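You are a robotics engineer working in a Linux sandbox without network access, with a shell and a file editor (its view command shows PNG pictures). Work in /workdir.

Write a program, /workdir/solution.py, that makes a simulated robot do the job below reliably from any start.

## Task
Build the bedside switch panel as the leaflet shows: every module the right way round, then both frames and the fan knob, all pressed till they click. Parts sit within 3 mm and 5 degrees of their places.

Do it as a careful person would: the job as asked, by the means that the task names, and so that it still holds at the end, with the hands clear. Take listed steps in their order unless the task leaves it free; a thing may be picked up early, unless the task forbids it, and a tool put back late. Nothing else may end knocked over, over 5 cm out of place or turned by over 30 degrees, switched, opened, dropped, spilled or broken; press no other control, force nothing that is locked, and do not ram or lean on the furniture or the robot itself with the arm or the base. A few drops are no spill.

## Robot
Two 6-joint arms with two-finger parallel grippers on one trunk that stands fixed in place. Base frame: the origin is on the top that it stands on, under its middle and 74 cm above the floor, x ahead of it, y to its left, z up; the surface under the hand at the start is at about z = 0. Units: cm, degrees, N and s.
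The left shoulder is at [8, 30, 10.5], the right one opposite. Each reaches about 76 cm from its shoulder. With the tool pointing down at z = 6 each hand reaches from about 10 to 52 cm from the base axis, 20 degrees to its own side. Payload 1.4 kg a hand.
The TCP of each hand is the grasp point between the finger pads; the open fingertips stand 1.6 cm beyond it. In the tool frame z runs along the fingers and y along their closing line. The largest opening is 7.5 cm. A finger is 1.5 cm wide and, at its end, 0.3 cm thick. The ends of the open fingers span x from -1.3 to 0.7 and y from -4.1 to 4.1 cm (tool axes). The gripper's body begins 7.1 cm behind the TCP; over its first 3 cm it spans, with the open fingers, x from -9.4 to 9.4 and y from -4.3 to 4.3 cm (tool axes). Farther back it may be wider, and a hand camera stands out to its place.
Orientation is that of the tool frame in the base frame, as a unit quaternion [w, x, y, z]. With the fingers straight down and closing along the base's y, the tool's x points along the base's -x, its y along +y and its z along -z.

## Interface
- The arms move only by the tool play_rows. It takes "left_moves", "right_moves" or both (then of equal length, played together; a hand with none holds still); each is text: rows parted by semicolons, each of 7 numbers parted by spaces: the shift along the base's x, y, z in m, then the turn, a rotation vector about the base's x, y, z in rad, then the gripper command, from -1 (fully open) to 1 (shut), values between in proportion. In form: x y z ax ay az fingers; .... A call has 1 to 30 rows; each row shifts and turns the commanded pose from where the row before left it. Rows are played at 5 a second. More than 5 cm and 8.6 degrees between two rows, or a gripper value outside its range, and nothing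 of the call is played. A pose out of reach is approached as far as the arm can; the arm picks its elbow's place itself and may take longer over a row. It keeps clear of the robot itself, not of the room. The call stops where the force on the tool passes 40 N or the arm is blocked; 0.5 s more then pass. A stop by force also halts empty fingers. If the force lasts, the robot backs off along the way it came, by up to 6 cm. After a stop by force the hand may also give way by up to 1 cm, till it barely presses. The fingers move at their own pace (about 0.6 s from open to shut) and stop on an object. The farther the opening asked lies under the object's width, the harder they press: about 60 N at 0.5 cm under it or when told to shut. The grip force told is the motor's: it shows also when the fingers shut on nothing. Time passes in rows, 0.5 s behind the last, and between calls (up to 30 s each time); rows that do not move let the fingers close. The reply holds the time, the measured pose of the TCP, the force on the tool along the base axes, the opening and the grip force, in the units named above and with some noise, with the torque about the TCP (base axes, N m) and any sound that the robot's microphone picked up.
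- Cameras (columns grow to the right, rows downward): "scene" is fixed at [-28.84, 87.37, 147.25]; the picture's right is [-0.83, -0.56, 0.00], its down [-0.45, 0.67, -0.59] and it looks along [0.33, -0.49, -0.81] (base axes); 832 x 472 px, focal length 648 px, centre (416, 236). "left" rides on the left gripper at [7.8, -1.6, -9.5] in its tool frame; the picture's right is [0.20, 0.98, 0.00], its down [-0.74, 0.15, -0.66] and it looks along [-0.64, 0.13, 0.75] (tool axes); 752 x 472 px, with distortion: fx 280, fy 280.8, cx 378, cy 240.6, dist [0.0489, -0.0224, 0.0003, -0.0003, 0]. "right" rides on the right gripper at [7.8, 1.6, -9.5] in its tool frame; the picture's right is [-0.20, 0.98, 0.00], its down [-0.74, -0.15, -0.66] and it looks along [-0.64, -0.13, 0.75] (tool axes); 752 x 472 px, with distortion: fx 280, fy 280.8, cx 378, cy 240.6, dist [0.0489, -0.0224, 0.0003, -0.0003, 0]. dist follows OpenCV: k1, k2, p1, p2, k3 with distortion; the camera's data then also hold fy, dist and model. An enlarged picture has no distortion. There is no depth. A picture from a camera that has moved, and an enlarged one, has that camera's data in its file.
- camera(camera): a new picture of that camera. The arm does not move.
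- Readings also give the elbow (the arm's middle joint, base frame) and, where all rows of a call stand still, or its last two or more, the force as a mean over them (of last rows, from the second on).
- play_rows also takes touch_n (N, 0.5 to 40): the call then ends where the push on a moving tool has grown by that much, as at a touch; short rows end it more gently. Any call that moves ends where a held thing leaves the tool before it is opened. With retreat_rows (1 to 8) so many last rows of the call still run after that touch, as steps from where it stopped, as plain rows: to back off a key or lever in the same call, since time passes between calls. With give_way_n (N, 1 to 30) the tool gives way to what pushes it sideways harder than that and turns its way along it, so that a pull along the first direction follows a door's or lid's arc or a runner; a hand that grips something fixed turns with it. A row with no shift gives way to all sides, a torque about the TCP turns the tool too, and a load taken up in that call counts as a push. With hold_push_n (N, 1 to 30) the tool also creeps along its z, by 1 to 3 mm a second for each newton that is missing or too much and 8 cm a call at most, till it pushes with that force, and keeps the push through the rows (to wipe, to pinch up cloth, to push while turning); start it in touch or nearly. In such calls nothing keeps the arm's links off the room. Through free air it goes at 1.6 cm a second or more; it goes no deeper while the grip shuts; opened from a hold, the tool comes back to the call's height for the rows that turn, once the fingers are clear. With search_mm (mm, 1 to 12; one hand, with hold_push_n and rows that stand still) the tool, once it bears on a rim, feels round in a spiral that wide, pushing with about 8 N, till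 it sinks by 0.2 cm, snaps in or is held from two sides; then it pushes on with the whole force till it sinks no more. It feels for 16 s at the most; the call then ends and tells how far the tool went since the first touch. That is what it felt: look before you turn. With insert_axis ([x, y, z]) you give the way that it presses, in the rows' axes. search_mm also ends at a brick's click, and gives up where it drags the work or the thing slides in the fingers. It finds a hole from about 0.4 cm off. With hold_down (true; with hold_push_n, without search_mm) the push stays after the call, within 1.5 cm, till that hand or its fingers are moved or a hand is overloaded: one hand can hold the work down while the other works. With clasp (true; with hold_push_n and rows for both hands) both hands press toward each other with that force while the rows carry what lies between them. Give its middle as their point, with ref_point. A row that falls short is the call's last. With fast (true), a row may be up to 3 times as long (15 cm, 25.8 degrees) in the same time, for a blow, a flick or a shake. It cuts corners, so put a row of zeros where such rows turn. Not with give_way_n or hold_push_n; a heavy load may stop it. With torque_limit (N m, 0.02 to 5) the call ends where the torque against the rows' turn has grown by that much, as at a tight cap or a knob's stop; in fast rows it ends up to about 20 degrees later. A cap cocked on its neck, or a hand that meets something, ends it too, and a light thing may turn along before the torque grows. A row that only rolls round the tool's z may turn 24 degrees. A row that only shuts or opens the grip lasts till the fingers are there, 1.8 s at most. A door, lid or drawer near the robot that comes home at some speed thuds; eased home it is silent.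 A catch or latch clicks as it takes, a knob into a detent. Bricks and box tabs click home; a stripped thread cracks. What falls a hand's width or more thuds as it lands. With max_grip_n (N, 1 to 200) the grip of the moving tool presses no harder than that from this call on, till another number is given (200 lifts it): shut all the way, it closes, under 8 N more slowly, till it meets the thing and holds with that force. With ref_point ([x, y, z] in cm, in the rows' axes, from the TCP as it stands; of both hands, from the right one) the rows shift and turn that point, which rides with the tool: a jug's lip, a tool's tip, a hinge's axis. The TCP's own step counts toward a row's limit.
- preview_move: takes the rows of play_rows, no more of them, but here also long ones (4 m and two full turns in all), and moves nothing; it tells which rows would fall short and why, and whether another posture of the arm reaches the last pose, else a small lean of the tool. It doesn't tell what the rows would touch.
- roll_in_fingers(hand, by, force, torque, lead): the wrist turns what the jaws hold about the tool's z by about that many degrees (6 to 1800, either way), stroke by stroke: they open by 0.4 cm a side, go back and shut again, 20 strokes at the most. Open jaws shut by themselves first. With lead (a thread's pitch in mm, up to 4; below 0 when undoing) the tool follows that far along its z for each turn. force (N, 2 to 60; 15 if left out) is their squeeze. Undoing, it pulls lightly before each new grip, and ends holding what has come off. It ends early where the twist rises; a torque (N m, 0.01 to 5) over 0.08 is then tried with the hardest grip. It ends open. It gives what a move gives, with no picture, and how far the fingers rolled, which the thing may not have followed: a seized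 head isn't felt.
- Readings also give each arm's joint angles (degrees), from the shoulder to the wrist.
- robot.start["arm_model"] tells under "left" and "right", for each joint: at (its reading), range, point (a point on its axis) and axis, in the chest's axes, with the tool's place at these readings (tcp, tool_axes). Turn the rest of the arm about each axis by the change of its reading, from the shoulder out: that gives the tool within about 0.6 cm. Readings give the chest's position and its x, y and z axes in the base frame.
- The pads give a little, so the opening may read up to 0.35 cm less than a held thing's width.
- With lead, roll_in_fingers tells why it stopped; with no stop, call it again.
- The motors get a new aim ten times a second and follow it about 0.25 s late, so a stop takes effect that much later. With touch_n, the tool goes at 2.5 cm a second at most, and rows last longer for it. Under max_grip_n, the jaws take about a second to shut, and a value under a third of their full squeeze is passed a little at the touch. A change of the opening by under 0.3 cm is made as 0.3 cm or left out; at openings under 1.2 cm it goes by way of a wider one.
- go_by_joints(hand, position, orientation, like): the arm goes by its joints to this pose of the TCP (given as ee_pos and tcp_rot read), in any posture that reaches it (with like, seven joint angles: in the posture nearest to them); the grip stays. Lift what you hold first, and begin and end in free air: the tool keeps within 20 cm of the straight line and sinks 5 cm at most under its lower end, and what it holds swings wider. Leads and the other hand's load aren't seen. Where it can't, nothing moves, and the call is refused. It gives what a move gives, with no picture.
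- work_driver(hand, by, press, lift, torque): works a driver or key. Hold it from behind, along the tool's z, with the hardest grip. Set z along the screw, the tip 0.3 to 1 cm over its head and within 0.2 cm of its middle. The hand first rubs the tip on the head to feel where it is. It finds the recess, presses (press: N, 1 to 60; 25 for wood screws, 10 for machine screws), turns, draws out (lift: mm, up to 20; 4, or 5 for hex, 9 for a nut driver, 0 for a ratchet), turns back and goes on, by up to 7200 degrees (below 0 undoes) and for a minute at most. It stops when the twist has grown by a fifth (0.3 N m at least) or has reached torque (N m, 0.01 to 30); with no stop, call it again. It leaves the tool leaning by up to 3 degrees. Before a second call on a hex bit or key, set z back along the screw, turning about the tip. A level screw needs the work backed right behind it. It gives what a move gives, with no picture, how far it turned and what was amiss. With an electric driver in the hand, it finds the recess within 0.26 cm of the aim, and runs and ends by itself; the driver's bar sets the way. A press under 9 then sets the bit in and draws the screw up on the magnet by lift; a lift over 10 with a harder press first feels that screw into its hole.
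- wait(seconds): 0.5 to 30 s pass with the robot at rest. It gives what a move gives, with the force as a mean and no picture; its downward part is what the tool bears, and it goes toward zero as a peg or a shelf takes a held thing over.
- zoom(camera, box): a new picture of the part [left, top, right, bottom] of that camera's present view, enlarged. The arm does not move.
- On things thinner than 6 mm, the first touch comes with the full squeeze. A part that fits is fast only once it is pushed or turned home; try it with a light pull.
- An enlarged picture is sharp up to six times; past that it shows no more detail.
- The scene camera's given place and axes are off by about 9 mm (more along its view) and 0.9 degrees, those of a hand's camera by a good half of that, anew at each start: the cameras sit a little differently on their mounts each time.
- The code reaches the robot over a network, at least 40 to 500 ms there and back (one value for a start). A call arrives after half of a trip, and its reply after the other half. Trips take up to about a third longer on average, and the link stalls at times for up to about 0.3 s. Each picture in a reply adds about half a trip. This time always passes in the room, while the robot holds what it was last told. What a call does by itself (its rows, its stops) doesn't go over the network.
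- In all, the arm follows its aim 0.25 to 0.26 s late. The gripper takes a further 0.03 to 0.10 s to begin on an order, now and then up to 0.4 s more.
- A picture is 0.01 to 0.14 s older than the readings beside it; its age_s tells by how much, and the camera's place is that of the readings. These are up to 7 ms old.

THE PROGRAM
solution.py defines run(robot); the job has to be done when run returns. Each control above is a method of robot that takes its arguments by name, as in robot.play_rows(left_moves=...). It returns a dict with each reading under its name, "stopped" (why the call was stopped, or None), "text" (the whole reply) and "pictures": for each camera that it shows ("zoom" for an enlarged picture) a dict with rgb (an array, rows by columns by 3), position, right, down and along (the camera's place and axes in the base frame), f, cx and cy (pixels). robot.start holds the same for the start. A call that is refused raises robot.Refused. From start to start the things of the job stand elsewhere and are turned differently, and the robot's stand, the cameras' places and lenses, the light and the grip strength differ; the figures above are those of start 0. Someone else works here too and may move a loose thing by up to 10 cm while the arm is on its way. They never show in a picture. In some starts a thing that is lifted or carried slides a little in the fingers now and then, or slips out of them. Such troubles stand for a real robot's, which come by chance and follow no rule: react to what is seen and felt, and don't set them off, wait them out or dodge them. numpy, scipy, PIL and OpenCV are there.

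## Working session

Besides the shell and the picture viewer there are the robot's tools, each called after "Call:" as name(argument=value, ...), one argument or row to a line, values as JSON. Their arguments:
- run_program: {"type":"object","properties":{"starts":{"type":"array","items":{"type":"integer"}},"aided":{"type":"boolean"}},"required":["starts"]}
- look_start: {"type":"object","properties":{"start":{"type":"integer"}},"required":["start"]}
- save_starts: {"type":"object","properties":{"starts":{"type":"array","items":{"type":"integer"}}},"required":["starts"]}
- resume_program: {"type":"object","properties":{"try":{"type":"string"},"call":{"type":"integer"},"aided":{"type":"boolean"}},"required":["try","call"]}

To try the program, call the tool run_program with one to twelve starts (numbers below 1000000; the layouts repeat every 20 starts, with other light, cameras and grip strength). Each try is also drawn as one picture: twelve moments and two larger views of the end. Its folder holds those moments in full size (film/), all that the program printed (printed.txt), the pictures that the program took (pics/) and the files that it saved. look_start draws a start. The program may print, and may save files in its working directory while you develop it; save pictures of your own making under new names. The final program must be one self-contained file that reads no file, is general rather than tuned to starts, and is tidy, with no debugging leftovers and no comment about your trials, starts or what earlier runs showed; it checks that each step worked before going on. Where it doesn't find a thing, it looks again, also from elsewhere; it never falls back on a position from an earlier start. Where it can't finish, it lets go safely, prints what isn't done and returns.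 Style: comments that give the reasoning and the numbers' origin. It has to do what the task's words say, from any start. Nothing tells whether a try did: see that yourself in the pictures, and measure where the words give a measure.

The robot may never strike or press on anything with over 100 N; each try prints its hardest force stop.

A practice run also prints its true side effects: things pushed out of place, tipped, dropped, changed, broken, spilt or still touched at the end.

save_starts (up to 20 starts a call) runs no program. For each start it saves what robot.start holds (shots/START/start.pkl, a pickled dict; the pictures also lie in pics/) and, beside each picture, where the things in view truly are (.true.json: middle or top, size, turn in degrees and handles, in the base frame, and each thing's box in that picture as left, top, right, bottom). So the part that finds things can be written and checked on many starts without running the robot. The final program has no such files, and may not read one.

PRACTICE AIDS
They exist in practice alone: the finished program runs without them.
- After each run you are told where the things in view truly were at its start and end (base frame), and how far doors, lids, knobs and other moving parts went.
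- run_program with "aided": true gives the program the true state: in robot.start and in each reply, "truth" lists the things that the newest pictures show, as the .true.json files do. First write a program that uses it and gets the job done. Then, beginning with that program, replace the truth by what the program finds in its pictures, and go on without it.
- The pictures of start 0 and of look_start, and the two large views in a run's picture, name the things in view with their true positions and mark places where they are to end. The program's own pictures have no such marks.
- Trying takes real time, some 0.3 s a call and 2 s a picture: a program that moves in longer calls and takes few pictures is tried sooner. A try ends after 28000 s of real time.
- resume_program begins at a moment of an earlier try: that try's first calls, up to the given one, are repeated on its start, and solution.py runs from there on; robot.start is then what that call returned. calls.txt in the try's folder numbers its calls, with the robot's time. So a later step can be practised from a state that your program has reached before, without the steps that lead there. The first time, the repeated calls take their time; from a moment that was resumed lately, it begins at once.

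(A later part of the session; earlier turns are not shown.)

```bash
                room = min(room, ground.room(apply(T @ self.hold, self.part.shape.points), 1).min())
            best = max(best, (room, [*lifted, ends[1]]), key=lambda option: option[0])
            if room > 0.5:  # the arm cuts corners by about that much
                break
        return np.clip(best[1], LOWEST, HIGHEST)

    def travel(self, goal, ground):
        """Goes to a true pose. Tells whether it got there."""
        for _ in range(2):
            if self.play(self.rows(self.route(goal, ground))):
                return False
            distance, angle = apart(self.T, goal)
            if distance < 0.8 and angle < 4:
                return True
        return False

    def rise(self, height, pause=0):
        """Goes straight up, after some rows for the fingers. An aim that lay too deep takes a second go."""
        goal = shift(z=height) @ self.T
        self.play(self.still(pause) + self.line(goal))
        for _ in range(2):
            if goal[Z, 3] - self.T[Z, 3] > 0.6:
                self.play(self.line(goal))

    def lower(self, goal):
        """Feels its way down to a true pose, and rests there without pressing. Gives the height still left."""
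        for _ in range(4):
            before = self.T[Z, 3]
            stopped = self.play(self.line(goal, step=0.5), touch_n=self.TOUCH)
            left = self.T[Z, 3] - goal[Z, 3]
            if not stopped and left > 0.4:  # it bears on something, too lightly for a stop
                self.play([[0, 0, (left - 0.2) / 100, 0, 0, 0, self.grip]])
            # Friction may pass for a touch; what stops the tool twice at one height is real.
            if not stopped or left < 0.6 or before - self.T[Z, 3] < 0.2:
                break
        return left

    def downward(self):
        """Straight down, in the axes that the robot takes for true."""
        return self.read[:3, :3] @ self.T[:3, :3].T @ -UP

    def press(self, most):
        """Presses down, 4 N harder each time, till a latch takes; then eases off. Tells whether one did.

        The joints give about a radian for 100 N m, so the force is set by how deep the aim lies. They
        also let the tool tip, which would lever the part out of its latch; each step takes that back.
        """
        straight, q = self.read, inverse(self.hand, self.read)
        levers = [np.linalg.norm((straight - link)[:2, 3]) for link in links(self.hand, q)[:2]]
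        step = self.downward() * 4 * np.square(levers).sum() / 100 / 100 / 100
        total = np.zeros(6)
        for _ in range(int(most / 4)):
            back = Rotation.from_matrix(straight[:3, :3] @ self.read[:3, :3].T).as_rotvec()
            row = np.r_[step, np.clip(0.7 * back, -0.02, 0.02)]
            total += row
            if self.play([[*row, self.grip]]):
                return self.link.latched()  # a stop eases off by itself
            if self.link.latched():
                break
        self.play([[*(-total / 3), self.grip]] * 3)
        return self.link.latched()

    def feel_for_hole(self):
        """Lets the robot search round the spot. Tells whether the part sank or caught."""
        return bool(self.play(self.still(5), hold_push_n=10, search_mm=4, insert_axis=self.downward().tolist()))

    def look(self, points=None):
        """A picture from the hand's camera; with points, enlarged as far as keeps them in it."""
        if points is None:
            picture = self.link.robot.camera(camera=self.hand)["pictures"][self.hand]
        else:
            wide = View(self.link.robot.start["pictures"][self.hand], self.hand, self.opening)
            wide.T = self.T @ self.calibration.seat
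            pixels, full = wide.project(points), np.array(wide.rgb.shape[1::-1])
            low, high = np.clip([pixels.min(0), pixels.max(0)], 0, full)
            size = full * np.clip(((high - low) / full).max(), 0.3, 1.0)
            corner = np.clip((low + high - size) / 2, 0, full - size)
            frame = [int(value) for value in (*corner, *(corner + size))]
            picture = self.link.robot.zoom(camera=self.hand, box=frame)["pictures"]["zoom"]
        view = View(picture, self.hand, self.opening)
        if self.calibration.white is not None:
            self.calibration.prepare(view)
        return view
'''
open(f,'w').write(s)
# ---- planner
f='src/p7_plan.py'
sub(f,"past = 0.4 + 0.2 * np.sin(np.radians(lean)) ** 2 if abs(lean) <= 130 else 0.15","past = 0.25 + 0.35 * np.sin(np.radians(lean)) ** 2 if abs(lean) <= 130 else 0.15")
sub(f,"(0, 0, -0.4), length, 0, True)","(0, 0, -0.35), length, 0, True)")
sub(f,"(away > 15)","(away > 8)")
sub(f,'''        rests = [np.eye(4)] + [spin(Y, side * LYING) for side in (1, -1) if part.shape is SINGLE]
        yaws = np.arange(0, 360, 90.0 if part.shape is KNOB else 30.0)
        spots = shift(*free_spots(ground, part.shape).T)
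        places = (spots[:, None, None] @ spin(Z, yaws)[:, None] @ [lay(part.shape, rest) for rest in rests]).reshape(-1, 4, 4)
''','''        places = free_places(ground, part)
''')
sub(f,'''class Step:''','''def free_places(ground, part):
    """Poses in which a part can be put down: upright, or on its side if it has to be turned over."""
    turns = [np.eye(4)]
    if part.T[Z, Z] < 0.5 and part.shape not in (FRAME, KNOB):
        turns += [spin(Y, LYING), spin(Y, -LYING)]
    yaws = spin(Z, np.arange(0, 360, 90.0 if part.shape is KNOB else 30.0))
    spots = shift(*free_spots(ground, part.shape).T)
    return (spots[:, None, None] @ yaws[:, None] @ [lay(part.shape, turn) for turn in turns]).reshape(-1, 4, 4)


class Step:''')
sub(f,'''        places = free_places(ground, part)
        hold = costs(places, 5.0)''','''        places = free_places(ground, part)
        hold = costs(places, 5.0)''')
s=open(f).read()
s=s.replace('''    def __init__(self, shape, turns):
        poses, self.width, self.cost, self.last = [], [], [], []
        for axes, centre, width, cost, last in turns:
            for lean, flip in itertools.product(np.arange(-180, 180, 5.0), (0, 180)):
                # The pads end just short of a cap's lower edge; from the side they go deeper.
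                past = 0.25 + 0.35 * np.sin(np.radians(lean)) ** 2 if abs(lean) <= 130 else 0.15
                poses.append(shift(*centre) @ axes @ spin(Y, 180 - lean) @ spin(Z, flip) @ shift(z=past - TIP))
                self.width.append(width)
                self.cost.append(cost)
                self.last.append(last and abs(lean) <= 45)
        self.poses, self.width, self.cost, self.last = map(np.array, (poses, self.width, self.cost, self.last))
''','''    def __init__(self, entries):
        self.poses, self.width, self.cost, self.last = map(np.array, zip(*entries))
''')
s=s.replace('''def grasps_of(shape, all_ways):
''','''def grasps_of(shape, all_ways):
    """Grasps at every lean round the closing lines that suit a shape; with `all_ways` also awkward ones."""
''')
a=s.index("    if shape is KNOB:\n        return Grasps");b=s.index("def grasp_costs")
s=s[:a]+'''    if shape is KNOB:
        lines = [(spin(Z, yaw), (0, 0, -0.8), 2 * KNOB_RADIUS, 0, True) for yaw in range(0, 180, 15)]
    elif shape is FRAME:
        lines = [(np.eye(4), (0, 0, -0.35), length, 0, True)]
    else:
        lines = [(np.eye(4), cap, length, 0, True)]
        if all_ways or shape is not SINGLE:
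            lines.append((spin(Z, 90), cap, width, 0.3, False))
        if all_ways and shape is not REGULATOR:
            lines.append((spin(X, 90), (0, 0, -MODULE_HEIGHT / 2), MODULE_HEIGHT, 0.5, False))
    entries = []
    for (axes, centre, across, cost, last), lean, flip in itertools.product(lines, np.arange(-180, 180, 5.0), (0, 180)):
        # From above the pads end short of a cap's lower edge, to stay clear of the panel; from the side they go deeper.
        past = 0.25 + 0.35 * np.sin(np.radians(lean)) ** 2 if abs(lean) <= 130 else 0.15
        grasp = shift(*centre) @ axes @ spin(Y, 180 - lean) @ spin(Z, flip) @ shift(z=past - TIP)
        entries.append((grasp, across, cost, last and abs(lean) <= 45))
    return Grasps(entries)


'''+s[b:]
s+='''

def plan_aside(arms, ground, part, grasps, held, away_from):
    """The cheapest step that puts a part down anywhere 9 cm or more from a point, or None."""
    places = free_places(ground, part)
    places = places[np.linalg.norm(places[:, :3, 3] - away_from, axis=1) > 9]
    steps = []
    for arm in arms if len(places) else ():
        total = grasp_costs(arm, ground, places, grasps, 3.0) + (places[:, Z, Z] < 0.5)[:, None]
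        total += np.linalg.norm(places[:, :3, 3] - part.middle, axis=1)[:, None] / 50
        if not held:
            total += grasp_costs(arm, ground, part.T[None], grasps, 2.0)
        place, grasp = np.unravel_index(total.argmin(), total.shape)
        if np.isfinite(total.min()):
            steps.append(Step(total.min(), arm, grasps.poses[grasp], grasps.width[grasp], places[place], False))
    return min(steps, key=lambda step: step.cost, default=None)
'''
open(f,'w').write(s)
EOF
cat > src/p8_job.py <<'EOF'


# ---------------------------------------------------------------- the job

# Where the left tool goes to look round (x, y, yaw, lean), about as high as its wrist lets it look down.
# Between them these views show every spot of its half of the table at least twice, and the panel thrice.
LOOKOUTS = [(30, 32, -60, 5), (34, 23, -45, 5), (34, 11, -45, 10), (30, 8, -105, 10), (26, 8, -90, 5),
            (18, 14, -15, 5), (22, 11, 15, 5), (28, 32, 45, 5), (28, 38, 60, 5)]
WAITING = (24, 35, 0, 5)

# Every part's seat on the panel, in the leaflet's order; a cap ends on the rim, a frame on the panel.
SEATS = [(kind, shift(u * PITCH, v * ROW, RIM + CAP_HEIGHT + 0.03)) for kind, u, v, _ in SLOTS]
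SEATS += [("frame", shift(0, v * ROW, FRAME_HEIGHT + 0.04)) for v in (1, -1)] + [("knob", shift(0, ROW, 3.2))]
ENTRY = {"frame": 1.4, "knob": 1.0}  # how high over its seat a part begins to go in; a module, by its body
CLOSE_REACHES = (0.6, 0.4, 0.25, 0.15, 0.1)


def lookout(hand, x, y, yaw, lean):
    return tool_pose((x, y * SIDE[hand], 17), yaw * SIDE[hand], lean)


def around(shape, T, margin):
    """Points that frame a shape with a margin, for an enlarged picture."""
    return (apply(T, shape.corners)[:, None] + margin * np.r_[np.eye(3)[:2], -np.eye(3)[:2]]).reshape(-1, 3)


class Job:
    def __init__(self, robot):
        self.link = Link(robot)
        self.arms = {hand: Arm(self.link, hand) for hand in SIDE}
        self.working = None  # the arm that is not waiting at its side
        self.panel, self.boards, self.parts = None, {}, []
        self.fitted, self.open_seats = [], list(SEATS)

    # ------------------------------------------------------------ knowing where things are

    @property
    def bases(self):
        return [self.panel, *self.boards.values()]

    def others(self, part=None):
        """All things that stand on the table, but for one."""
        held = [arm.part for arm in self.arms.values()]
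        return [thing for thing in self.bases + self.parts if thing is not part and thing not in held]

    def missing(self):
        names = [kind for kind, _ in self.open_seats]
        for part in self.parts:
            names.remove(part.kind)
        return names

    def first_survey(self):
        """Looks round with both hands, and calibrates them on what they see. Tells whether that worked."""
        views = []
        for hand, arm in self.arms.items():
            for place in LOOKOUTS:
                arm.play(arm.rows([inverse(hand, lookout(hand, *place))]))
                views.append(arm.look())
            arm.play(arm.rows([inverse(hand, lookout(hand, *WAITING))]))
        landmarks = calibrate({hand: arm.calibration for hand, arm in self.arms.items()}, views)
        if landmarks:
            self.panel, *boards = landmarks
            self.boards = dict(zip(SIDE, boards))
            self.add_parts(views, SIDE, False)
        return bool(landmarks)

    def survey(self, hands, fallen=False):
        """Looks round anew on the sides of these hands, as something is not where it was."""
        views = []
        for arm in sorted((self.arms[hand] for hand in hands), key=lambda arm: arm is not self.working):
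            self.use(arm)
            if not arm.part:
                arm.set_opening(FULL_OPENING)
            ground = Ground(self.others())
            for place in LOOKOUTS:
                arm.travel(lookout(arm.hand, *place), ground)
                views.append(arm.look())
        close = near(views, self.panel.middle)
        yaws = heading(self.panel.T[:3, X]) + np.arange(-60, 61, 3.0)
        poses = search(PANEL, shift(z=PANEL_TOP), close, (self.panel.T[:2, 3] - 15, self.panel.T[:2, 3] + 15), yaws, 0.25, 8)
        found = best_fit(self.panel.shape, poses + [self.panel.T], close, [], (0.8, 0.5, 0.3, 0.2), (0.6, 0.1, 0.3, 2))
        self.panel.T = level(found.T, PANEL_TOP)
        self.boards.update({hand: find_board(views, hand, self.panel) for hand in hands})
        self.add_parts(views, hands, fallen)

    def add_parts(self, views, hands, fallen):
        """Puts what the views show of the hands' sides in the place of what was known of them."""
        area = ((3, -52 if "right" in hands else -4), (52, 52 if "left" in hands else 4))
        held = [arm.part for arm in self.arms.values()]
        self.parts = [part for part in self.parts if part in held or not area[0][Y] < part.middle[Y] < area[1][Y]]
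        self.parts += find_parts(views, area, self.missing(), self.others(), self.bases, False)
        if fallen and self.missing():
            self.parts += find_parts(views, area, self.missing(), self.others(), self.bases, True)

    def survey_near(self, point, fallen=False):
        """A thing is moved by 10 cm at the most, so from further out it stays on its side."""
        self.survey([hand for hand in SIDE if point[Y] * SIDE[hand] > -10], fallen)

    def find_again(self, part, view):
        """Fits a loose part in a close view. Tells whether it is still there."""
        others = self.others(part)
        found = Fit(part.T)
        for x, y in ((0, 0), (0.6, 0), (-0.6, 0), (0, 0.6), (0, -0.6)):
            if found.score < 0.7:
                tried = refit(part.shape, shift(x, y) @ part.T, [view], others, self.bases, CLOSE_REACHES, 0.4, 3)
                found = max(found, tried, key=lambda option: option.score * (option.count > 20))
        there = Thing(part.shape, found.T)
        self.note("again", view, part.kind, found, part.T)
        if found.score < 0.5 or colour_misfits(there, [part.kind], [view], others)[0] > 7:
            return False
        part.T = found.T
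        read_mark(part, [view], others)
        return True

    def find_in_hand(self, arm, view):
        """Measures how the part sits in the fingers. Their pads leave it free to slide and tip in their plane."""
        def tried(x, z, lean, slide, tip):
            hold = shift(x, 0, TIP + z) @ spin(Y, lean) @ shift(z=-TIP) @ arm.hold
            axes = np.kron(np.eye(2), hold[:3, :3])
            slack = axes.T @ np.diag(np.square([slide, 0.1, slide, 0.4, tip, 0.4])) @ axes
            return fit(arm.part.shape, arm.T @ hold, [view], [], CLOSE_REACHES, slack)

        found = tried(0, 0, 0, 0.25, 0.6)
        # A dark foot before a dark slot may pass for a tipped one, so a slip has to fit clearly better.
        if found.score < 0.8:
            slips = [tried(x, z, lean, 0.5, 6) for x, z in ((0, 0), (0.5, 0), (-0.5, 0), (0, 0.5)) for lean in (0, -12, 12)]
            slipped = max(slips, key=lambda option: option.score)
            if slipped.score > found.score + 0.08:
                found = slipped
        self.note("hand", view, arm.part.kind, found, arm.T @ arm.hold)
        if found.score > 0.45:
            arm.hold = inv(arm.T) @ found.T
        arm.part.T = arm.T @ arm.hold

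    def find_panel_again(self, arm, view):
        """The panel's pose as this view has it, or None if it is not where it was."""
        def tried(step):
            T = self.panel.T @ shift(step * PITCH)
            return fit(self.panel.shape, T, [view], [arm.part], CLOSE_REACHES, slack_of(T, 0.4, 0.2, 0.5, 1))

        # Moved by just a pitch it would still fit in part, so these places are tried too.
        found, *shifted = map(tried, (0, -1, 1))
        self.note("panel", view, "panel", found, self.panel.T, [round(other.score, 2) for other in shifted])
        if found.score < 0.55 or found.count < 30 or found.score < max(other.score for other in shifted) - 0.03:
            return None
        self.panel.T = level(found.T, PANEL_TOP)
        return found.T

    def note(self, *args):
        pass

    # ------------------------------------------------------------ handling a part

    def use(self, arm):
        """Only one arm works at a time; the other one waits at its side."""
        if self.working not in (None, arm):
            self.working.travel(lookout(self.working.hand, *WAITING), Ground(self.others()))
        self.working = arm

    def let_go(self, arm):
        if arm.part:
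            arm.part.T = arm.T @ arm.hold
        arm.part = None
        arm.set_opening(max(arm.opening, arm.width) + PLAY)
        arm.rise(HOVER, pause=3)

    def lost(self, arm):
        """Tells whether the part has left the fingers, and then looks for it."""
        if arm.holds:
            return False
        self.parts.remove(arm.part)
        self.let_go(arm)
        self.survey(SIDE, fallen=True)
        return True

    def take(self, part, step):
        """Takes a part up. Tells whether the hand holds it; if not, what is known has been renewed."""
        arm, planned = step.arm, part.T
        self.use(arm)
        arm.set_opening(step.width + PLAY)
        arrived = arm.travel(shift(z=HOVER) @ part.T @ step.grasp, Ground(self.others()))
        if not arrived or not self.find_again(part, arm.look(around(part.shape, part.T, 2.0))):
            self.survey_near(part.middle, fallen=True)
            return False
        distance, angle = apart(planned, part.T)
        if distance > 1.0 or angle > 8:  # moved, or the other way round: that needs a new plan
            return False
        goal = part.T @ step.grasp
        arm.play(arm.line(shift(z=HOVER - 1) @ goal))
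        if arm.lower(goal) < 0.4:
            # The closing pads centre the part and square it; the rest of the tool's error stays in the hold.
            arm.part, arm.width = part, step.width
            arm.hold = inv(step.grasp @ nudge(gap(goal, arm.T) * [1, 0, 1, 0, 1, 0]))
            arm.set_opening(0)
            arm.play(arm.still(2))
            if arm.holds:
                arm.rise(HOVER)
                return not self.lost(arm)
        arm.width = step.width
        self.let_go(arm)
        self.survey_near(part.middle, fallen=True)
        return False

    def put_down(self, arm, place):
        """Puts the part down on a free place. Tells whether the hand is empty now."""
        part, goal = arm.part, place @ inv(arm.hold)
        arrived = arm.travel(shift(z=HOVER) @ goal, Ground(self.others()))
        if self.lost(arm):
            return True
        if arrived:
            self.find_in_hand(arm, arm.look(around(part.shape, arm.T @ arm.hold, 2.0)))
            goal = place @ inv(arm.hold)
            # Aimed 0.5 cm too deep, so that it surely stands; it is in the way if it stops as much too high.
            if arm.lower(shift(z=-0.5) @ goal) < 1.1:
                self.let_go(arm)
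                part.T = shift(z=place[Z, 3] - part.T[Z, 3]) @ part.T
                return True
            arm.rise(HOVER - 1)
        self.survey_near(place[:3, 3])
        return self.lost(arm)

    def put_aside(self, arm):
        """Empties the hand, on any free place that it reaches."""
        for _ in range(3):
            arm.part.T = arm.T @ arm.hold
            grasps = Grasps([(inv(arm.hold), arm.width, 0, False)])
            step = plan_aside([arm], Ground(self.others()), arm.part, grasps, True, self.panel.middle)
            if step is None or self.put_down(arm, step.place):
                break
        if arm.part:
            arm.lower(shift(z=-20) @ arm.T)
            self.let_go(arm)

    def put_in(self, arm, seat):
        """Presses the part into its seat on the panel. Tells whether it clicked; the hand ends empty."""
        part = arm.part
        entry = ENTRY.get(part.kind, MODULE_HEIGHT - CAP_HEIGHT)
        for _ in range(5):
            arrived = arm.travel(shift(z=HOVER) @ self.panel.T @ seat @ inv(arm.hold), Ground(self.others()))
            if self.lost(arm):
                return False
            view = arm.look(np.r_[around(part.shape, arm.T @ arm.hold, 1.0), around(part.shape, self.panel.T @ seat, 4.0)])
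            self.find_in_hand(arm, view)
            read_mark(part, [view], [])
            if not arrived or apart(part.T, self.panel.T @ seat)[1] > 30:
                break
            panel = self.find_panel_again(arm, view)
            if panel is None:
                self.survey([arm.hand])
                continue
            goal = panel @ seat @ inv(arm.hold)
            if leeway(arm.calibration.joints(goal)) < 0:
                break
            if self.guide_in(arm, goal, entry, panel[:3, X] * self.free_side(seat)):
                self.let_go(arm)
                if self.link.latched():
                    return True
                self.survey([arm.hand], fallen=True)
                return False
            arm.rise(goal[Z, 3] + HOVER - arm.T[Z, 3])
        if not self.lost(arm):
            self.put_aside(arm)
        return False

    def free_side(self, seat):
        """Which way along the row a module has no neighbour yet, if it has one on the other side."""
        sides = [np.sign(seat[X, 3] - other[X, 3]) for _, other in self.fitted
                 if np.array_equal(seat[1:, 3], other[1:, 3]) and abs(seat[X, 3] - other[X, 3]) < 1.6 * PITCH]
        return np.sum(sides)

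    def guide_in(self, arm, goal, entry, aside):
        """Lowers the part to its goal and presses it. Tells whether its latch took."""
        def height():
            return arm.T[Z, 3] - goal[Z, 3]

        # The joints trail their aims by a millimetre or two. Coming down in stages, each stage makes good
        # what the last one fell short by.
        self.link.sounds = ""
        arm.play(arm.line(shift(z=entry + 1.2) @ goal))
        for over in (0.7, 0.45, 0.3):
            arm.play(arm.line(shift(z=entry + over) @ goal))
            off = gap(goal @ arm.hold, arm.T @ arm.hold)
            self.note("off", off)
            if np.hypot(*off[:2]) < 0.06:
                break
        # Caps stand closer together than their bodies fit the slots, so a cap keeps to the free side.
        arm.lower(shift(z=entry - 1.0) @ goal)
        for _ in range(3):
            if height() < entry - 0.4:
                arm.lower(shift(*(0.2 * aside - 0.3 * UP)) @ goal)
            self.note("off", gap(goal @ arm.hold, arm.T @ arm.hold))
            if self.link.latched() or height() < 0.5 or not arm.holds:
                break
            if not arm.feel_for_hole():
                return False
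        if not self.link.latched() and height() < 0.5 and arm.holds:
            arm.press(36)
        self.note("off", gap(goal @ arm.hold, arm.T @ arm.hold))
        return self.link.latched()

    # ------------------------------------------------------------ the leaflet's steps

    def next_step(self, kind, seat):
        """The part of this kind that is easiest to bring to the seat, and the first step for it."""
        arms = list(self.arms.values())
        turns = (0,) if KINDS[kind].marks else KINDS[kind].turns
        goals = self.panel.T @ seat @ spin(Z, np.array(turns, float))
        parts = [part for part in self.parts if part.kind == kind]
        for all_ways in (False, True):
            steps = [(part, plan(arms, Ground(self.others(part)), part, goals, all_ways)) for part in parts]
            steps = [(part, step) for part, step in steps if step]
            if steps:
                return min(steps, key=lambda option: option[1].cost)
        # No finger gets round it: a neighbour has to make way.
        pairs = [(np.linalg.norm(part.middle - other.middle) - other.shape.radius, part, other)
                 for part in parts for other in self.parts if other is not part]
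        for distance, part, other in sorted(pairs, key=lambda pair: pair[0]):
            step = plan_aside(arms, Ground(self.others(other)), other, grasps_of(other.shape, True), False, part.middle)
            if step and distance < 10:
                return other, step
        return None, None

    def install(self, kind, seat):
        """Brings a part of this kind to its seat. Tells whether it clicked in."""
        searches = 0
        for _ in range(14):
            part, step = self.next_step(kind, seat)
            self.note("step", kind, part, step)
            if step is None:
                searches += 1
                if searches > 2:
                    break
                self.survey(SIDE, fallen=True)
            elif self.take(part, step):
                if not step.last:
                    if not self.put_down(step.arm, step.place):
                        self.put_aside(step.arm)
                elif self.put_in(step.arm, inv(self.panel.T) @ step.place):
                    self.parts.remove(part)
                    self.fitted.append((part.shape, seat))
                    self.panel.shape = panel_shape(self.fitted)
                    return True
        return False

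    def build(self):
        if not any(self.first_survey() for _ in range(3)):
            return
        while self.open_seats and self.install(*self.open_seats[0]):
            self.open_seats.pop(0)

    def clear_hands(self):
        if self.working:
            if self.working.part:
                self.put_aside(self.working)
            self.use(None)


def run(robot):
    job = Job(robot)
    try:
        job.build()
    except robot.Refused as refusal:
        print("A call was refused:", refusal)
    job.clear_hands()
    if job.open_seats:
        print("Not fitted:", ", ".join(kind for kind, _ in job.open_seats))
    else:
        print("All modules, both frames and the knob clicked in.")
EOF
cat > dev/hooks.py <<'EOF'

def _note(self, what, *a):
    R = self.link.robot
    if what in ("again", "hand", "panel"):
        view, kind, found, before, *more = a
        print("  %s %.2f %d" % (what, found.score, found.count), gap(before, found.T), *more)
        LOG[-1].setdefault("things", []).append((kind, found.T)); LOG[-1]["view"] = view.T
        LOG[-1].setdefault("before", []).append(before); LOG[-1]["fitted"] = len(self.fitted)
    elif what == "off":
        print("  off", a[0], self.link.sounds)
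    elif what == "step":
        kind, part, step = a
        ln = lambda T: round(np.degrees(np.arctan2(-T[2, 0], -T[2, 2])))
        if step is None: print("STEP", kind, "none"); return
        print("STEP #%d t%.0f" % (R.n, self.link.reading["time"]), kind, "(%s)" % part.kind, step.arm.hand, "IN" if step.last else "via", ln(part.T @ step.grasp), ln(step.place @ step.grasp), "w%.1f" % step.width, "sure" if part.sure else "?", part.middle, step.place[:3, 3], "c%.1f" % step.cost, flush=True)
        STATES[R.n] = dump_state(self)
Job.note = _note
STATES = {}
def dump_state(job):
    return dict(cal={h: (a.calibration.start, a.calibration.told_seat, a.calibration.finger_seat, a.calibration.errors.copy(), a.calibration.white, a.grip, a.width) for h, a in job.arms.items()},
                working=job.working and job.working.hand, panel=job.panel.T, boards={h: b.T for h, b in job.boards.items()},
                parts=[(p.kind, p.T, p.sure) for p in job.parts], done=len(job.fitted))
def load_state(job, S):
    for h, a in job.arms.items():
        start, told, seat, errors, white, a.grip, a.width = S["cal"][h]
        c = a.calibration = Calibration(h, start, told); c.finger_seat, c.white = seat, white; c.set_errors(errors)
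    job.working = job.arms.get(S["working"])
    job.fitted = [(KINDS[k].shape, s) for k, s in SEATS[:S["done"]]]; job.open_seats = SEATS[S["done"]:]
    job.panel = Thing(panel_shape(job.fitted), S["panel"], "panel"); job.boards = {h: Thing(BOARD, T, "board") for h, T in S["boards"].items()}
    job.parts = []
    for k, T, sure in S["parts"]:
        p = Thing(KINDS[k].shape, T, k); p.sure = sure; job.parts.append(p)
_add = Job.add_parts
def _add_parts(self, views, hands, fallen):
    t0 = time.process_time(); _add(self, views, hands, fallen)
    print("SURVEY #%d" % self.link.robot.n, list(hands), fallen, "%.0fs" % (time.process_time() - t0), "panel", self.panel.T[:2, 3], round(heading(self.panel.T[:3, 0]), 1), "missing", self.missing())
    print("   ", " ".join("%s%.2f(%.0f,%.0f,t%.0f)" % (p.kind[:2], getattr(p, "merit", 0), *p.middle[:2], np.degrees(np.arccos(min(1, p.T[2, 2])))) for p in self.parts))
    pics = [e for e in LOG if e["name"] == "camera" and e["kw"]["camera"] != "scene"][-len(views):]
    for e, v in zip(pics, views): e["view"] = v.T; e["tag"] = "survey"; e["things"] = [(p.kind, p.T) for p in self.parts] + [("panel", self.panel.T)]; e["fitted"] = len(self.fitted)
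Job.add_parts = _add_parts
_cal = calibrate
def calibrate(c, v):
    r = _cal(c, v)
    m, ag = getattr(calibrate, "info", ([], []))
    print("CALIB", r is not None, len(m), [ag.count(h) for h in SIDE], np.sort(m)[::-1][:4])
    return r
_run = run
def run(robot):
    R = Rec(robot)
    try:
        _run(R)
    except Exception:
        traceback.print_exc(file=__import__("sys").stdout)
    for e in LOG: e["reply"] = {k: v for k, v in e["reply"].items() if k != "text"}
    pickle.dump(dict(log=LOG, start=R.start, states=STATES), open("log.pkl", "wb"))
EOF
cat > mk.sh <<'EOF'
#!/bin/bash
# dev build: mk.sh [extra dev files]
cd /workdir; cat src/p[1-8]*.py dev/rec.py dev/hooks.py "$@" > solution.py && python3 -c "import solution"
EOF
chmod +x mk.sh; ./mk.sh; python3 -m pyflakes solution.py 2>/dev/null | head; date
```

```text
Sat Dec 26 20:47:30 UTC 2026
```

```bash
cd /workdir && wc -l src/*.py dev/*.py && cat mk.sh && cat src/p1*.py src/p2*.py
```

```text
  143 src/p1_geometry.py
  140 src/p2_models.py
  196 src/p3_vision.py
  194 src/p4_calib.py
  205 src/p5_parts.py
  253 src/p6_motion.py
  144 src/p7_plan.py
  368 src/p8_job.py
   55 dev/hooks.py
   27 dev/rec.py
  168 dev/x1.py
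   26 dev/x2.py
 1919 total
#!/bin/bash
# dev build: mk.sh [extra dev files]
cd /workdir; cat src/p[1-8]*.py dev/rec.py dev/hooks.py "$@" > solution.py && python3 -c "import solution"
import heapq
import itertools

import cv2
import numpy as np
from scipy import fft, ndimage
from scipy.optimize import least_squares
from scipy.spatial.transform import Rotation

cv2.setNumThreads(1)

# ---------------------------------------------------------------- poses
# A pose is a 4 x 4 matrix, in cm. Most helpers also take stacks of poses.

X, Y, Z = range(3)
UP = np.array([0.0, 0.0, 1.0])


def spin(axis, degrees):
    """The turn about one coordinate axis."""
    angle = np.radians(degrees)
    i, j = (axis + 1) % 3, (axis + 2) % 3
    T = np.zeros(np.shape(angle) + (4, 4))
    T[..., axis, axis] = T[..., 3, 3] = 1
    T[..., i, i] = T[..., j, j] = np.cos(angle)
    T[..., j, i] = np.sin(angle)
    T[..., i, j] = -np.sin(angle)
    return T


def shift(x=0.0, y=0.0, z=0.0):
    T = np.zeros(np.broadcast(x, y, z).shape + (4, 4)) + np.eye(4)
    T[..., X, 3], T[..., Y, 3], T[..., Z, 3] = x, y, z
    return T


def pose(rotation, position):
    T = np.eye(4)
    T[:3, :3], T[:3, 3] = rotation, position
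    return T


def inv(T):
    return np.linalg.inv(T)


def apply(T, points):
    """Points (n x 3) carried by a pose or by each of a stack of poses."""
    return points @ np.swapaxes(T[..., :3, :3], -1, -2) + T[..., None, :3, 3]


def nudge(x):
    """The pose that six numbers stand for: a shift in cm and a rotation vector in degrees."""
    return pose(Rotation.from_rotvec(x[3:], degrees=True).as_matrix(), x[:3])


def gap(A, B):
    """The six numbers that lead from A to B, in A's axes."""
    D = inv(A) @ B
    return np.concatenate([D[..., :3, 3], Rotation.from_matrix(D[..., :3, :3]).as_rotvec(degrees=True)], -1)


def apart(A, B):
    """The distance (cm) and the angle (degrees) between two poses."""
    x = gap(A, B)
    return np.linalg.norm(x[..., :3], axis=-1), np.linalg.norm(x[..., 3:], axis=-1)


def wrap(degrees):
    return (degrees + 180.0) % 360.0 - 180.0


def heading(vector):
    return np.degrees(np.arctan2(vector[..., Y], vector[..., X]))


def tool_pose(position, yaw, lean=0.0):
    """Fingers down. At yaw 0 the camera is on the robot's side; a lean over 0 lowers the camera."""
    return shift(*position) @ spin(Z, yaw) @ spin(Y, 180.0 - lean)


# ---------------------------------------------------------------- the arms
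# Link lengths and ranges are those of robot.start["arm_model"], with the joints counted from the
# posture in which the upper arm stands upright and the rest points ahead.

SIDE = {"left": 1.0, "right": -1.0}
SHOULDER, UPPER_ARM, FOREARM, WRIST, HAND = 2.0, 26.4, (24.5, 6.0), 7.4, (4.4, 0.0, 16.63)
LOWEST = np.array([-148.0, -88.0, -62.0, -88.0, -88.0, -118.0])  # the elbow kept 14 degrees bent
HIGHEST = np.array([148.0, 118.0, 85.0, 88.0, 88.0, 118.0])


def arm_root(hand):
    return np.array([6.0, 30.0 * SIDE[hand], 10.5])


def links(hand, q):
    """The poses of shoulder, elbow, the two wrist joints and the tool at the joint angles q."""
    shoulder = shift(*arm_root(hand)) @ spin(Z, q[..., 0]) @ shift(SHOULDER) @ spin(Y, q[..., 1])
    elbow = shoulder @ shift(z=UPPER_ARM) @ spin(Y, q[..., 2])
    pitch = elbow @ shift(FOREARM[0], 0, FOREARM[1]) @ spin(Y, q[..., 3])
    roll = pitch @ shift(WRIST) @ spin(Z, q[..., 4]) @ spin(X, q[..., 5]) @ spin(Y, 90.0)
    return shoulder, elbow, pitch, roll, roll @ shift(*HAND)


def forward(hand, q):
    return links(hand, q)[-1]


def inverse(hand, T):
    """The joint angles for a tool pose, elbow up. Out of reach, the elbow comes out of its range."""
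    wrist = T[..., :3, 3] - T[..., :3, :3] @ HAND - arm_root(hand)
    swing = heading(wrist)
    M = spin(Z, -swing) @ T @ spin(Y, -90.0)
    pitch = np.arctan2(-M[..., 2, 0], M[..., 0, 0])
    out = np.hypot(wrist[..., X], wrist[..., Y]) - SHOULDER - WRIST * np.cos(pitch)
    up = wrist[..., Z] + WRIST * np.sin(pitch)
    reach, forearm = np.hypot(out, up), np.hypot(*FOREARM)

    def corner(a, b, opposite):
        return np.arccos(np.clip((a ** 2 + b ** 2 - opposite ** 2) / (2 * a * b), -1, 1))

    upper = np.arctan2(out, up) - corner(UPPER_ARM, reach, forearm)
    elbow = np.pi - corner(UPPER_ARM, forearm, reach) - np.arctan2(*FOREARM)
    rest = [upper, elbow, pitch - upper - elbow, np.arcsin(np.clip(M[..., 1, 0], -1, 1)),
            np.arctan2(-M[..., 1, 2], M[..., 1, 1])]
    return wrap(np.stack([swing, *np.degrees(rest)], -1))


def leeway(q):
    """How many degrees the joint nearest to its limit has left."""
    return np.minimum(q - LOWEST, HIGHEST - q).min(-1)


def weight_torques(hand, q):
    """The torque (N m) of the arm's weight about each joint, from rough link masses."""
    shoulder, elbow, pitch, roll, tool = links(hand, q)
    at = [T[..., :3, 3] for T in (shoulder, elbow, pitch, roll)]
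    masses = [(1.5, (at[0] + at[1]) / 2), (1.0, (at[1] + at[2]) / 2), (0.5, (at[2] + at[3]) / 2),
              (0.4, at[3]), (0.7, at[3] + roll[..., :3, :3] @ [0.5, 0.0, 8.0])]
    axes = [shoulder[..., :3, Y]] * 3 + [pitch[..., :3, Z], tool[..., :3, Z]]
    torques = [sum(0.0981 * kg * (np.cross(UP, centre - point) * axis).sum(-1) for kg, centre in masses[joint:])
               for joint, (point, axis) in enumerate(zip(at + at[3:], axes))]
    return np.stack([0 * torques[0], *torques], -1)


# ---------------------------------------------------------------- shapes of the things
# Sizes in cm, measured by fitting these shapes to close pictures. Every shape has its origin in
# the middle of its top face, z out of that face and y the way its mark has to point.

class Shape:
    """Boxes (for hiding and for clearance) and edges (for fitting to pictures).

    An edge is its two ends and the outward normals of the two faces that meet in it. It shows where
    one of these faces does; a rounded edge shows only as an outline, where just one of them does.
    """

    def __init__(self, boxes, edges, spacing, rounded=()):
        self.boxes = np.array(boxes, float)
        self.edges = np.array(list(edges) + list(rounded), float)
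        self.corners = np.array([corner for box in self.boxes for corner in itertools.product(*box.T)])
        self.middle = (self.corners.min(0) + self.corners.max(0)) / 2
        self.radius = np.linalg.norm(self.corners - self.middle, axis=1).max()
        self.spacing = spacing
        run = self.edges[:, 1] - self.edges[:, 0]
        length = np.linalg.norm(run, axis=1)
        counts = np.maximum(1, np.round(length / spacing)).astype(int)
        index = np.repeat(np.arange(len(counts)), counts)
        part = np.concatenate([(np.arange(count) + 0.5) / count for count in counts])
        self.points = self.edges[index, 0] + part[:, None] * run[index]
        self.along = (run / length[:, None])[index]
        self.normals = self.edges[index, 2:]
        self.rounded = index >= len(edges)


def box(width, length, low, high, x=0.0, y=0.0):
    return [(x - width / 2, y - length / 2, low), (x + width / 2, y + length / 2, high)]


def box_edges(corners, inward=False):
    corners, axes, edges = np.array(corners), np.eye(3), []
    for k, a, b in itertools.product(range(3), (0, 1), (0, 1)):
        i, j = (k + 1) % 3, (k + 2) % 3
        ends = [end[k] * axes[k] + corners[a, i] * axes[i] + corners[b, j] * axes[j] for end in corners]
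        normals = np.array([(2 * a - 1) * axes[i], (2 * b - 1) * axes[j]])
        edges.append([*ends, *(normals * [-1, -1, 1] if inward else normals)])
    return edges


def line_loop(points, z):
    """The outline of something drawn on a face that looks up."""
    points = [(x, y, z) for x, y in points]
    return [[a, b, UP, UP] for a, b in zip(points, points[1:] + points[:1])]


def rectangle(width, length, z, x=0.0, y=0.0):
    return line_loop([(x + i * width / 2, y + j * length / 2) for i, j in ((-1, -1), (1, -1), (1, 1), (-1, 1))], z)


def top_and_sides(edges, z):
    """Leaves out the edges that lie at height z, where one box sits against another."""
    return [edge for edge in edges if not edge[0][Z] == edge[1][Z] == z]


def module_shape(width, body_width, shaft=0.0):
    cap, body = box(width, CAP_LENGTH, -CAP_HEIGHT, 0), box(body_width, BODY_LENGTH, -MODULE_HEIGHT, -CAP_HEIGHT)
    edges = box_edges(cap) + top_and_sides(box_edges(body), -CAP_HEIGHT)
    return Shape([cap, body] + [box(0.6, 0.6, 0, shaft)] * (shaft > 0), edges, 0.35)


def frame_shape():
    (width, length), (inner_width, inner_length) = FRAME_OUTER, FRAME_INNER
    bars = [box(width, (length - inner_length) / 2, -FRAME_HEIGHT, 0, y=side * (length + inner_length) / 4)
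            for side in (-1, 1)]
    bars += [box((width - inner_width) / 2, length, -FRAME_HEIGHT, 0, x=side * (width + inner_width) / 4)
             for side in (-1, 1)]
    edges = box_edges(box(width, length, -FRAME_HEIGHT, 0))
    edges += box_edges(box(inner_width, inner_length, -FRAME_HEIGHT, 0), inward=True)
    return Shape(bars, edges, 0.6)


def knob_shape():
    ring = spin(Z, np.arange(24) * 15.0)[:, :3, X]
    rims, sides = [], []
    for before, here, after in zip(np.roll(ring, 1, 0), ring, np.roll(ring, -1, 0)):
        top, foot = KNOB_RADIUS * np.array([here, after]), KNOB_RADIUS * np.array([here, after]) - KNOB_HEIGHT * UP
        rims += [[*top, here + after, UP], [*foot, here + after, -UP]]
        sides.append([top[0], foot[0], before + here, here + after])
    slabs = [box(2 * KNOB_RADIUS * np.cos(a), 2 * KNOB_RADIUS * np.sin(a), -KNOB_HEIGHT, 0)
             for a in np.radians([20, 45, 70])]
    return Shape(slabs, rims, 0.35, sides)


def panel_shape(fitted=()):
    """The panel with its arrow and slots, and with the parts (shape and seat) that are in it so far."""
    boxes = [box(20.0, 19.0, -PANEL_TOP, 0)]
    edges = top_and_sides(box_edges(boxes[0]), -PANEL_TOP) + line_loop([(-1.15, -7.7), (0, -9.2), (1.15, -7.7)], 0)
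    for _, u, v, ways in SLOTS:
        edges += rectangle(ways * PITCH - WALL, SLOT_LENGTH, RIM, u * PITCH, v * ROW)
    for shape, seat in fitted:
        boxes += list(shape.boxes + seat[:3, 3])
        edges += [edge + np.outer([1, 1, 0, 0], seat[:3, 3]) for edge in shape.edges if not edge[:2, Z].any()]
    return Shape(boxes, edges, 0.5)


def board_shape():
    """A board with the two rests of its frame; its y points away from the robot."""
    plate = box(22.0, 26.0, -BOARD_TOP, 0)
    return Shape([plate] + [box(0.8, 7.2, 0, REST_TOP - BOARD_TOP, x, 8.5) for x in (-4.5, 4.5)], box_edges(plate), 1.0)


CAP_LENGTH, CAP_HEIGHT, BODY_LENGTH, MODULE_HEIGHT = 4.47, 1.04, 3.75, 3.24
FRAME_OUTER, FRAME_INNER, FRAME_HEIGHT = (15.6, 5.8), (13.47, 4.71), 0.93
KNOB_RADIUS, KNOB_HEIGHT = 1.4, 1.8
PANEL_TOP, RIM, PITCH, ROW, WALL, SLOT_LENGTH = 4.0, 0.2, 2.225, 4.3, 0.24, 3.93
BOARD_TOP, REST_TOP = 0.8, 1.6
LYING, ON_END = 86.0, 81.0  # how far a module on its side or end is turned, its cap being wider than its body

# The leaflet's steps 2 to 5, in their order. With the panel's arrow towards the reader: the kind,
# its place from left to right in pitches, its row (1 is the far one) and how many ways it takes.
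# Within a step they are taken so that none has to go in between two others.
SLOTS = [("regulator", 0.0, 1, 2), ("lamp", -1.5, 1, 1), ("lamp", -2.5, 1, 1),
         ("privacy", 1.5, 1, 1), ("lamp", 2.5, 1, 1),
         ("blank", -0.5, -1, 1), ("service", -1.5, -1, 1), ("charger", -2.5, -1, 1),
         ("lamp", 0.5, -1, 1), ("socket", 2.0, -1, 2)]

SINGLE, SOCKET, REGULATOR = module_shape(2.13, 1.82), module_shape(4.34, 4.03), module_shape(4.34, 4.03, 1.1)
FRAME, KNOB, PANEL, BOARD = frame_shape(), knob_shape(), panel_shape(), board_shape()

# A finger's outline as its own camera sees it, traced in the pictures: up the outer front edge, over
# the tip and back along the inner rear edge. In the tool's axes, y counted from the finger's face.
FINGER_OUTLINE = np.array([(0.59, 2.35, -5.06), (0.59, 1.31, -2.56), (0.58, 0.73, -1.08), (0.58, 0.3, 1.45),
                           (0.57, 0.01, 1.53), (-0.61, -0.03, 1.44), (-2.97, 0.08, -1.1), (-5.98, 0.38, -3.7)])
FINGER_ROOT = np.array([(x, y, z) for x in (0.7, -9.5) for y in (0.3, 2.5) for z in (-5.3, -7.0)])
TIP, FULL_OPENING = 1.55, 7.5


def both_fingers(points, opening):
    return [(points + [0, opening / 2, 0]) * [1, side, 1] for side in (1, -1)]


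OPEN_FINGERS = Shape([box(0, 0, 0, 0)], [[a, b, (1, 0, -1), (1, 0, -1)]
                                         for line in both_fingers(FINGER_OUTLINE, FULL_OPENING)
                                         for a, b in zip(line, line[1:])], 0.25)
```

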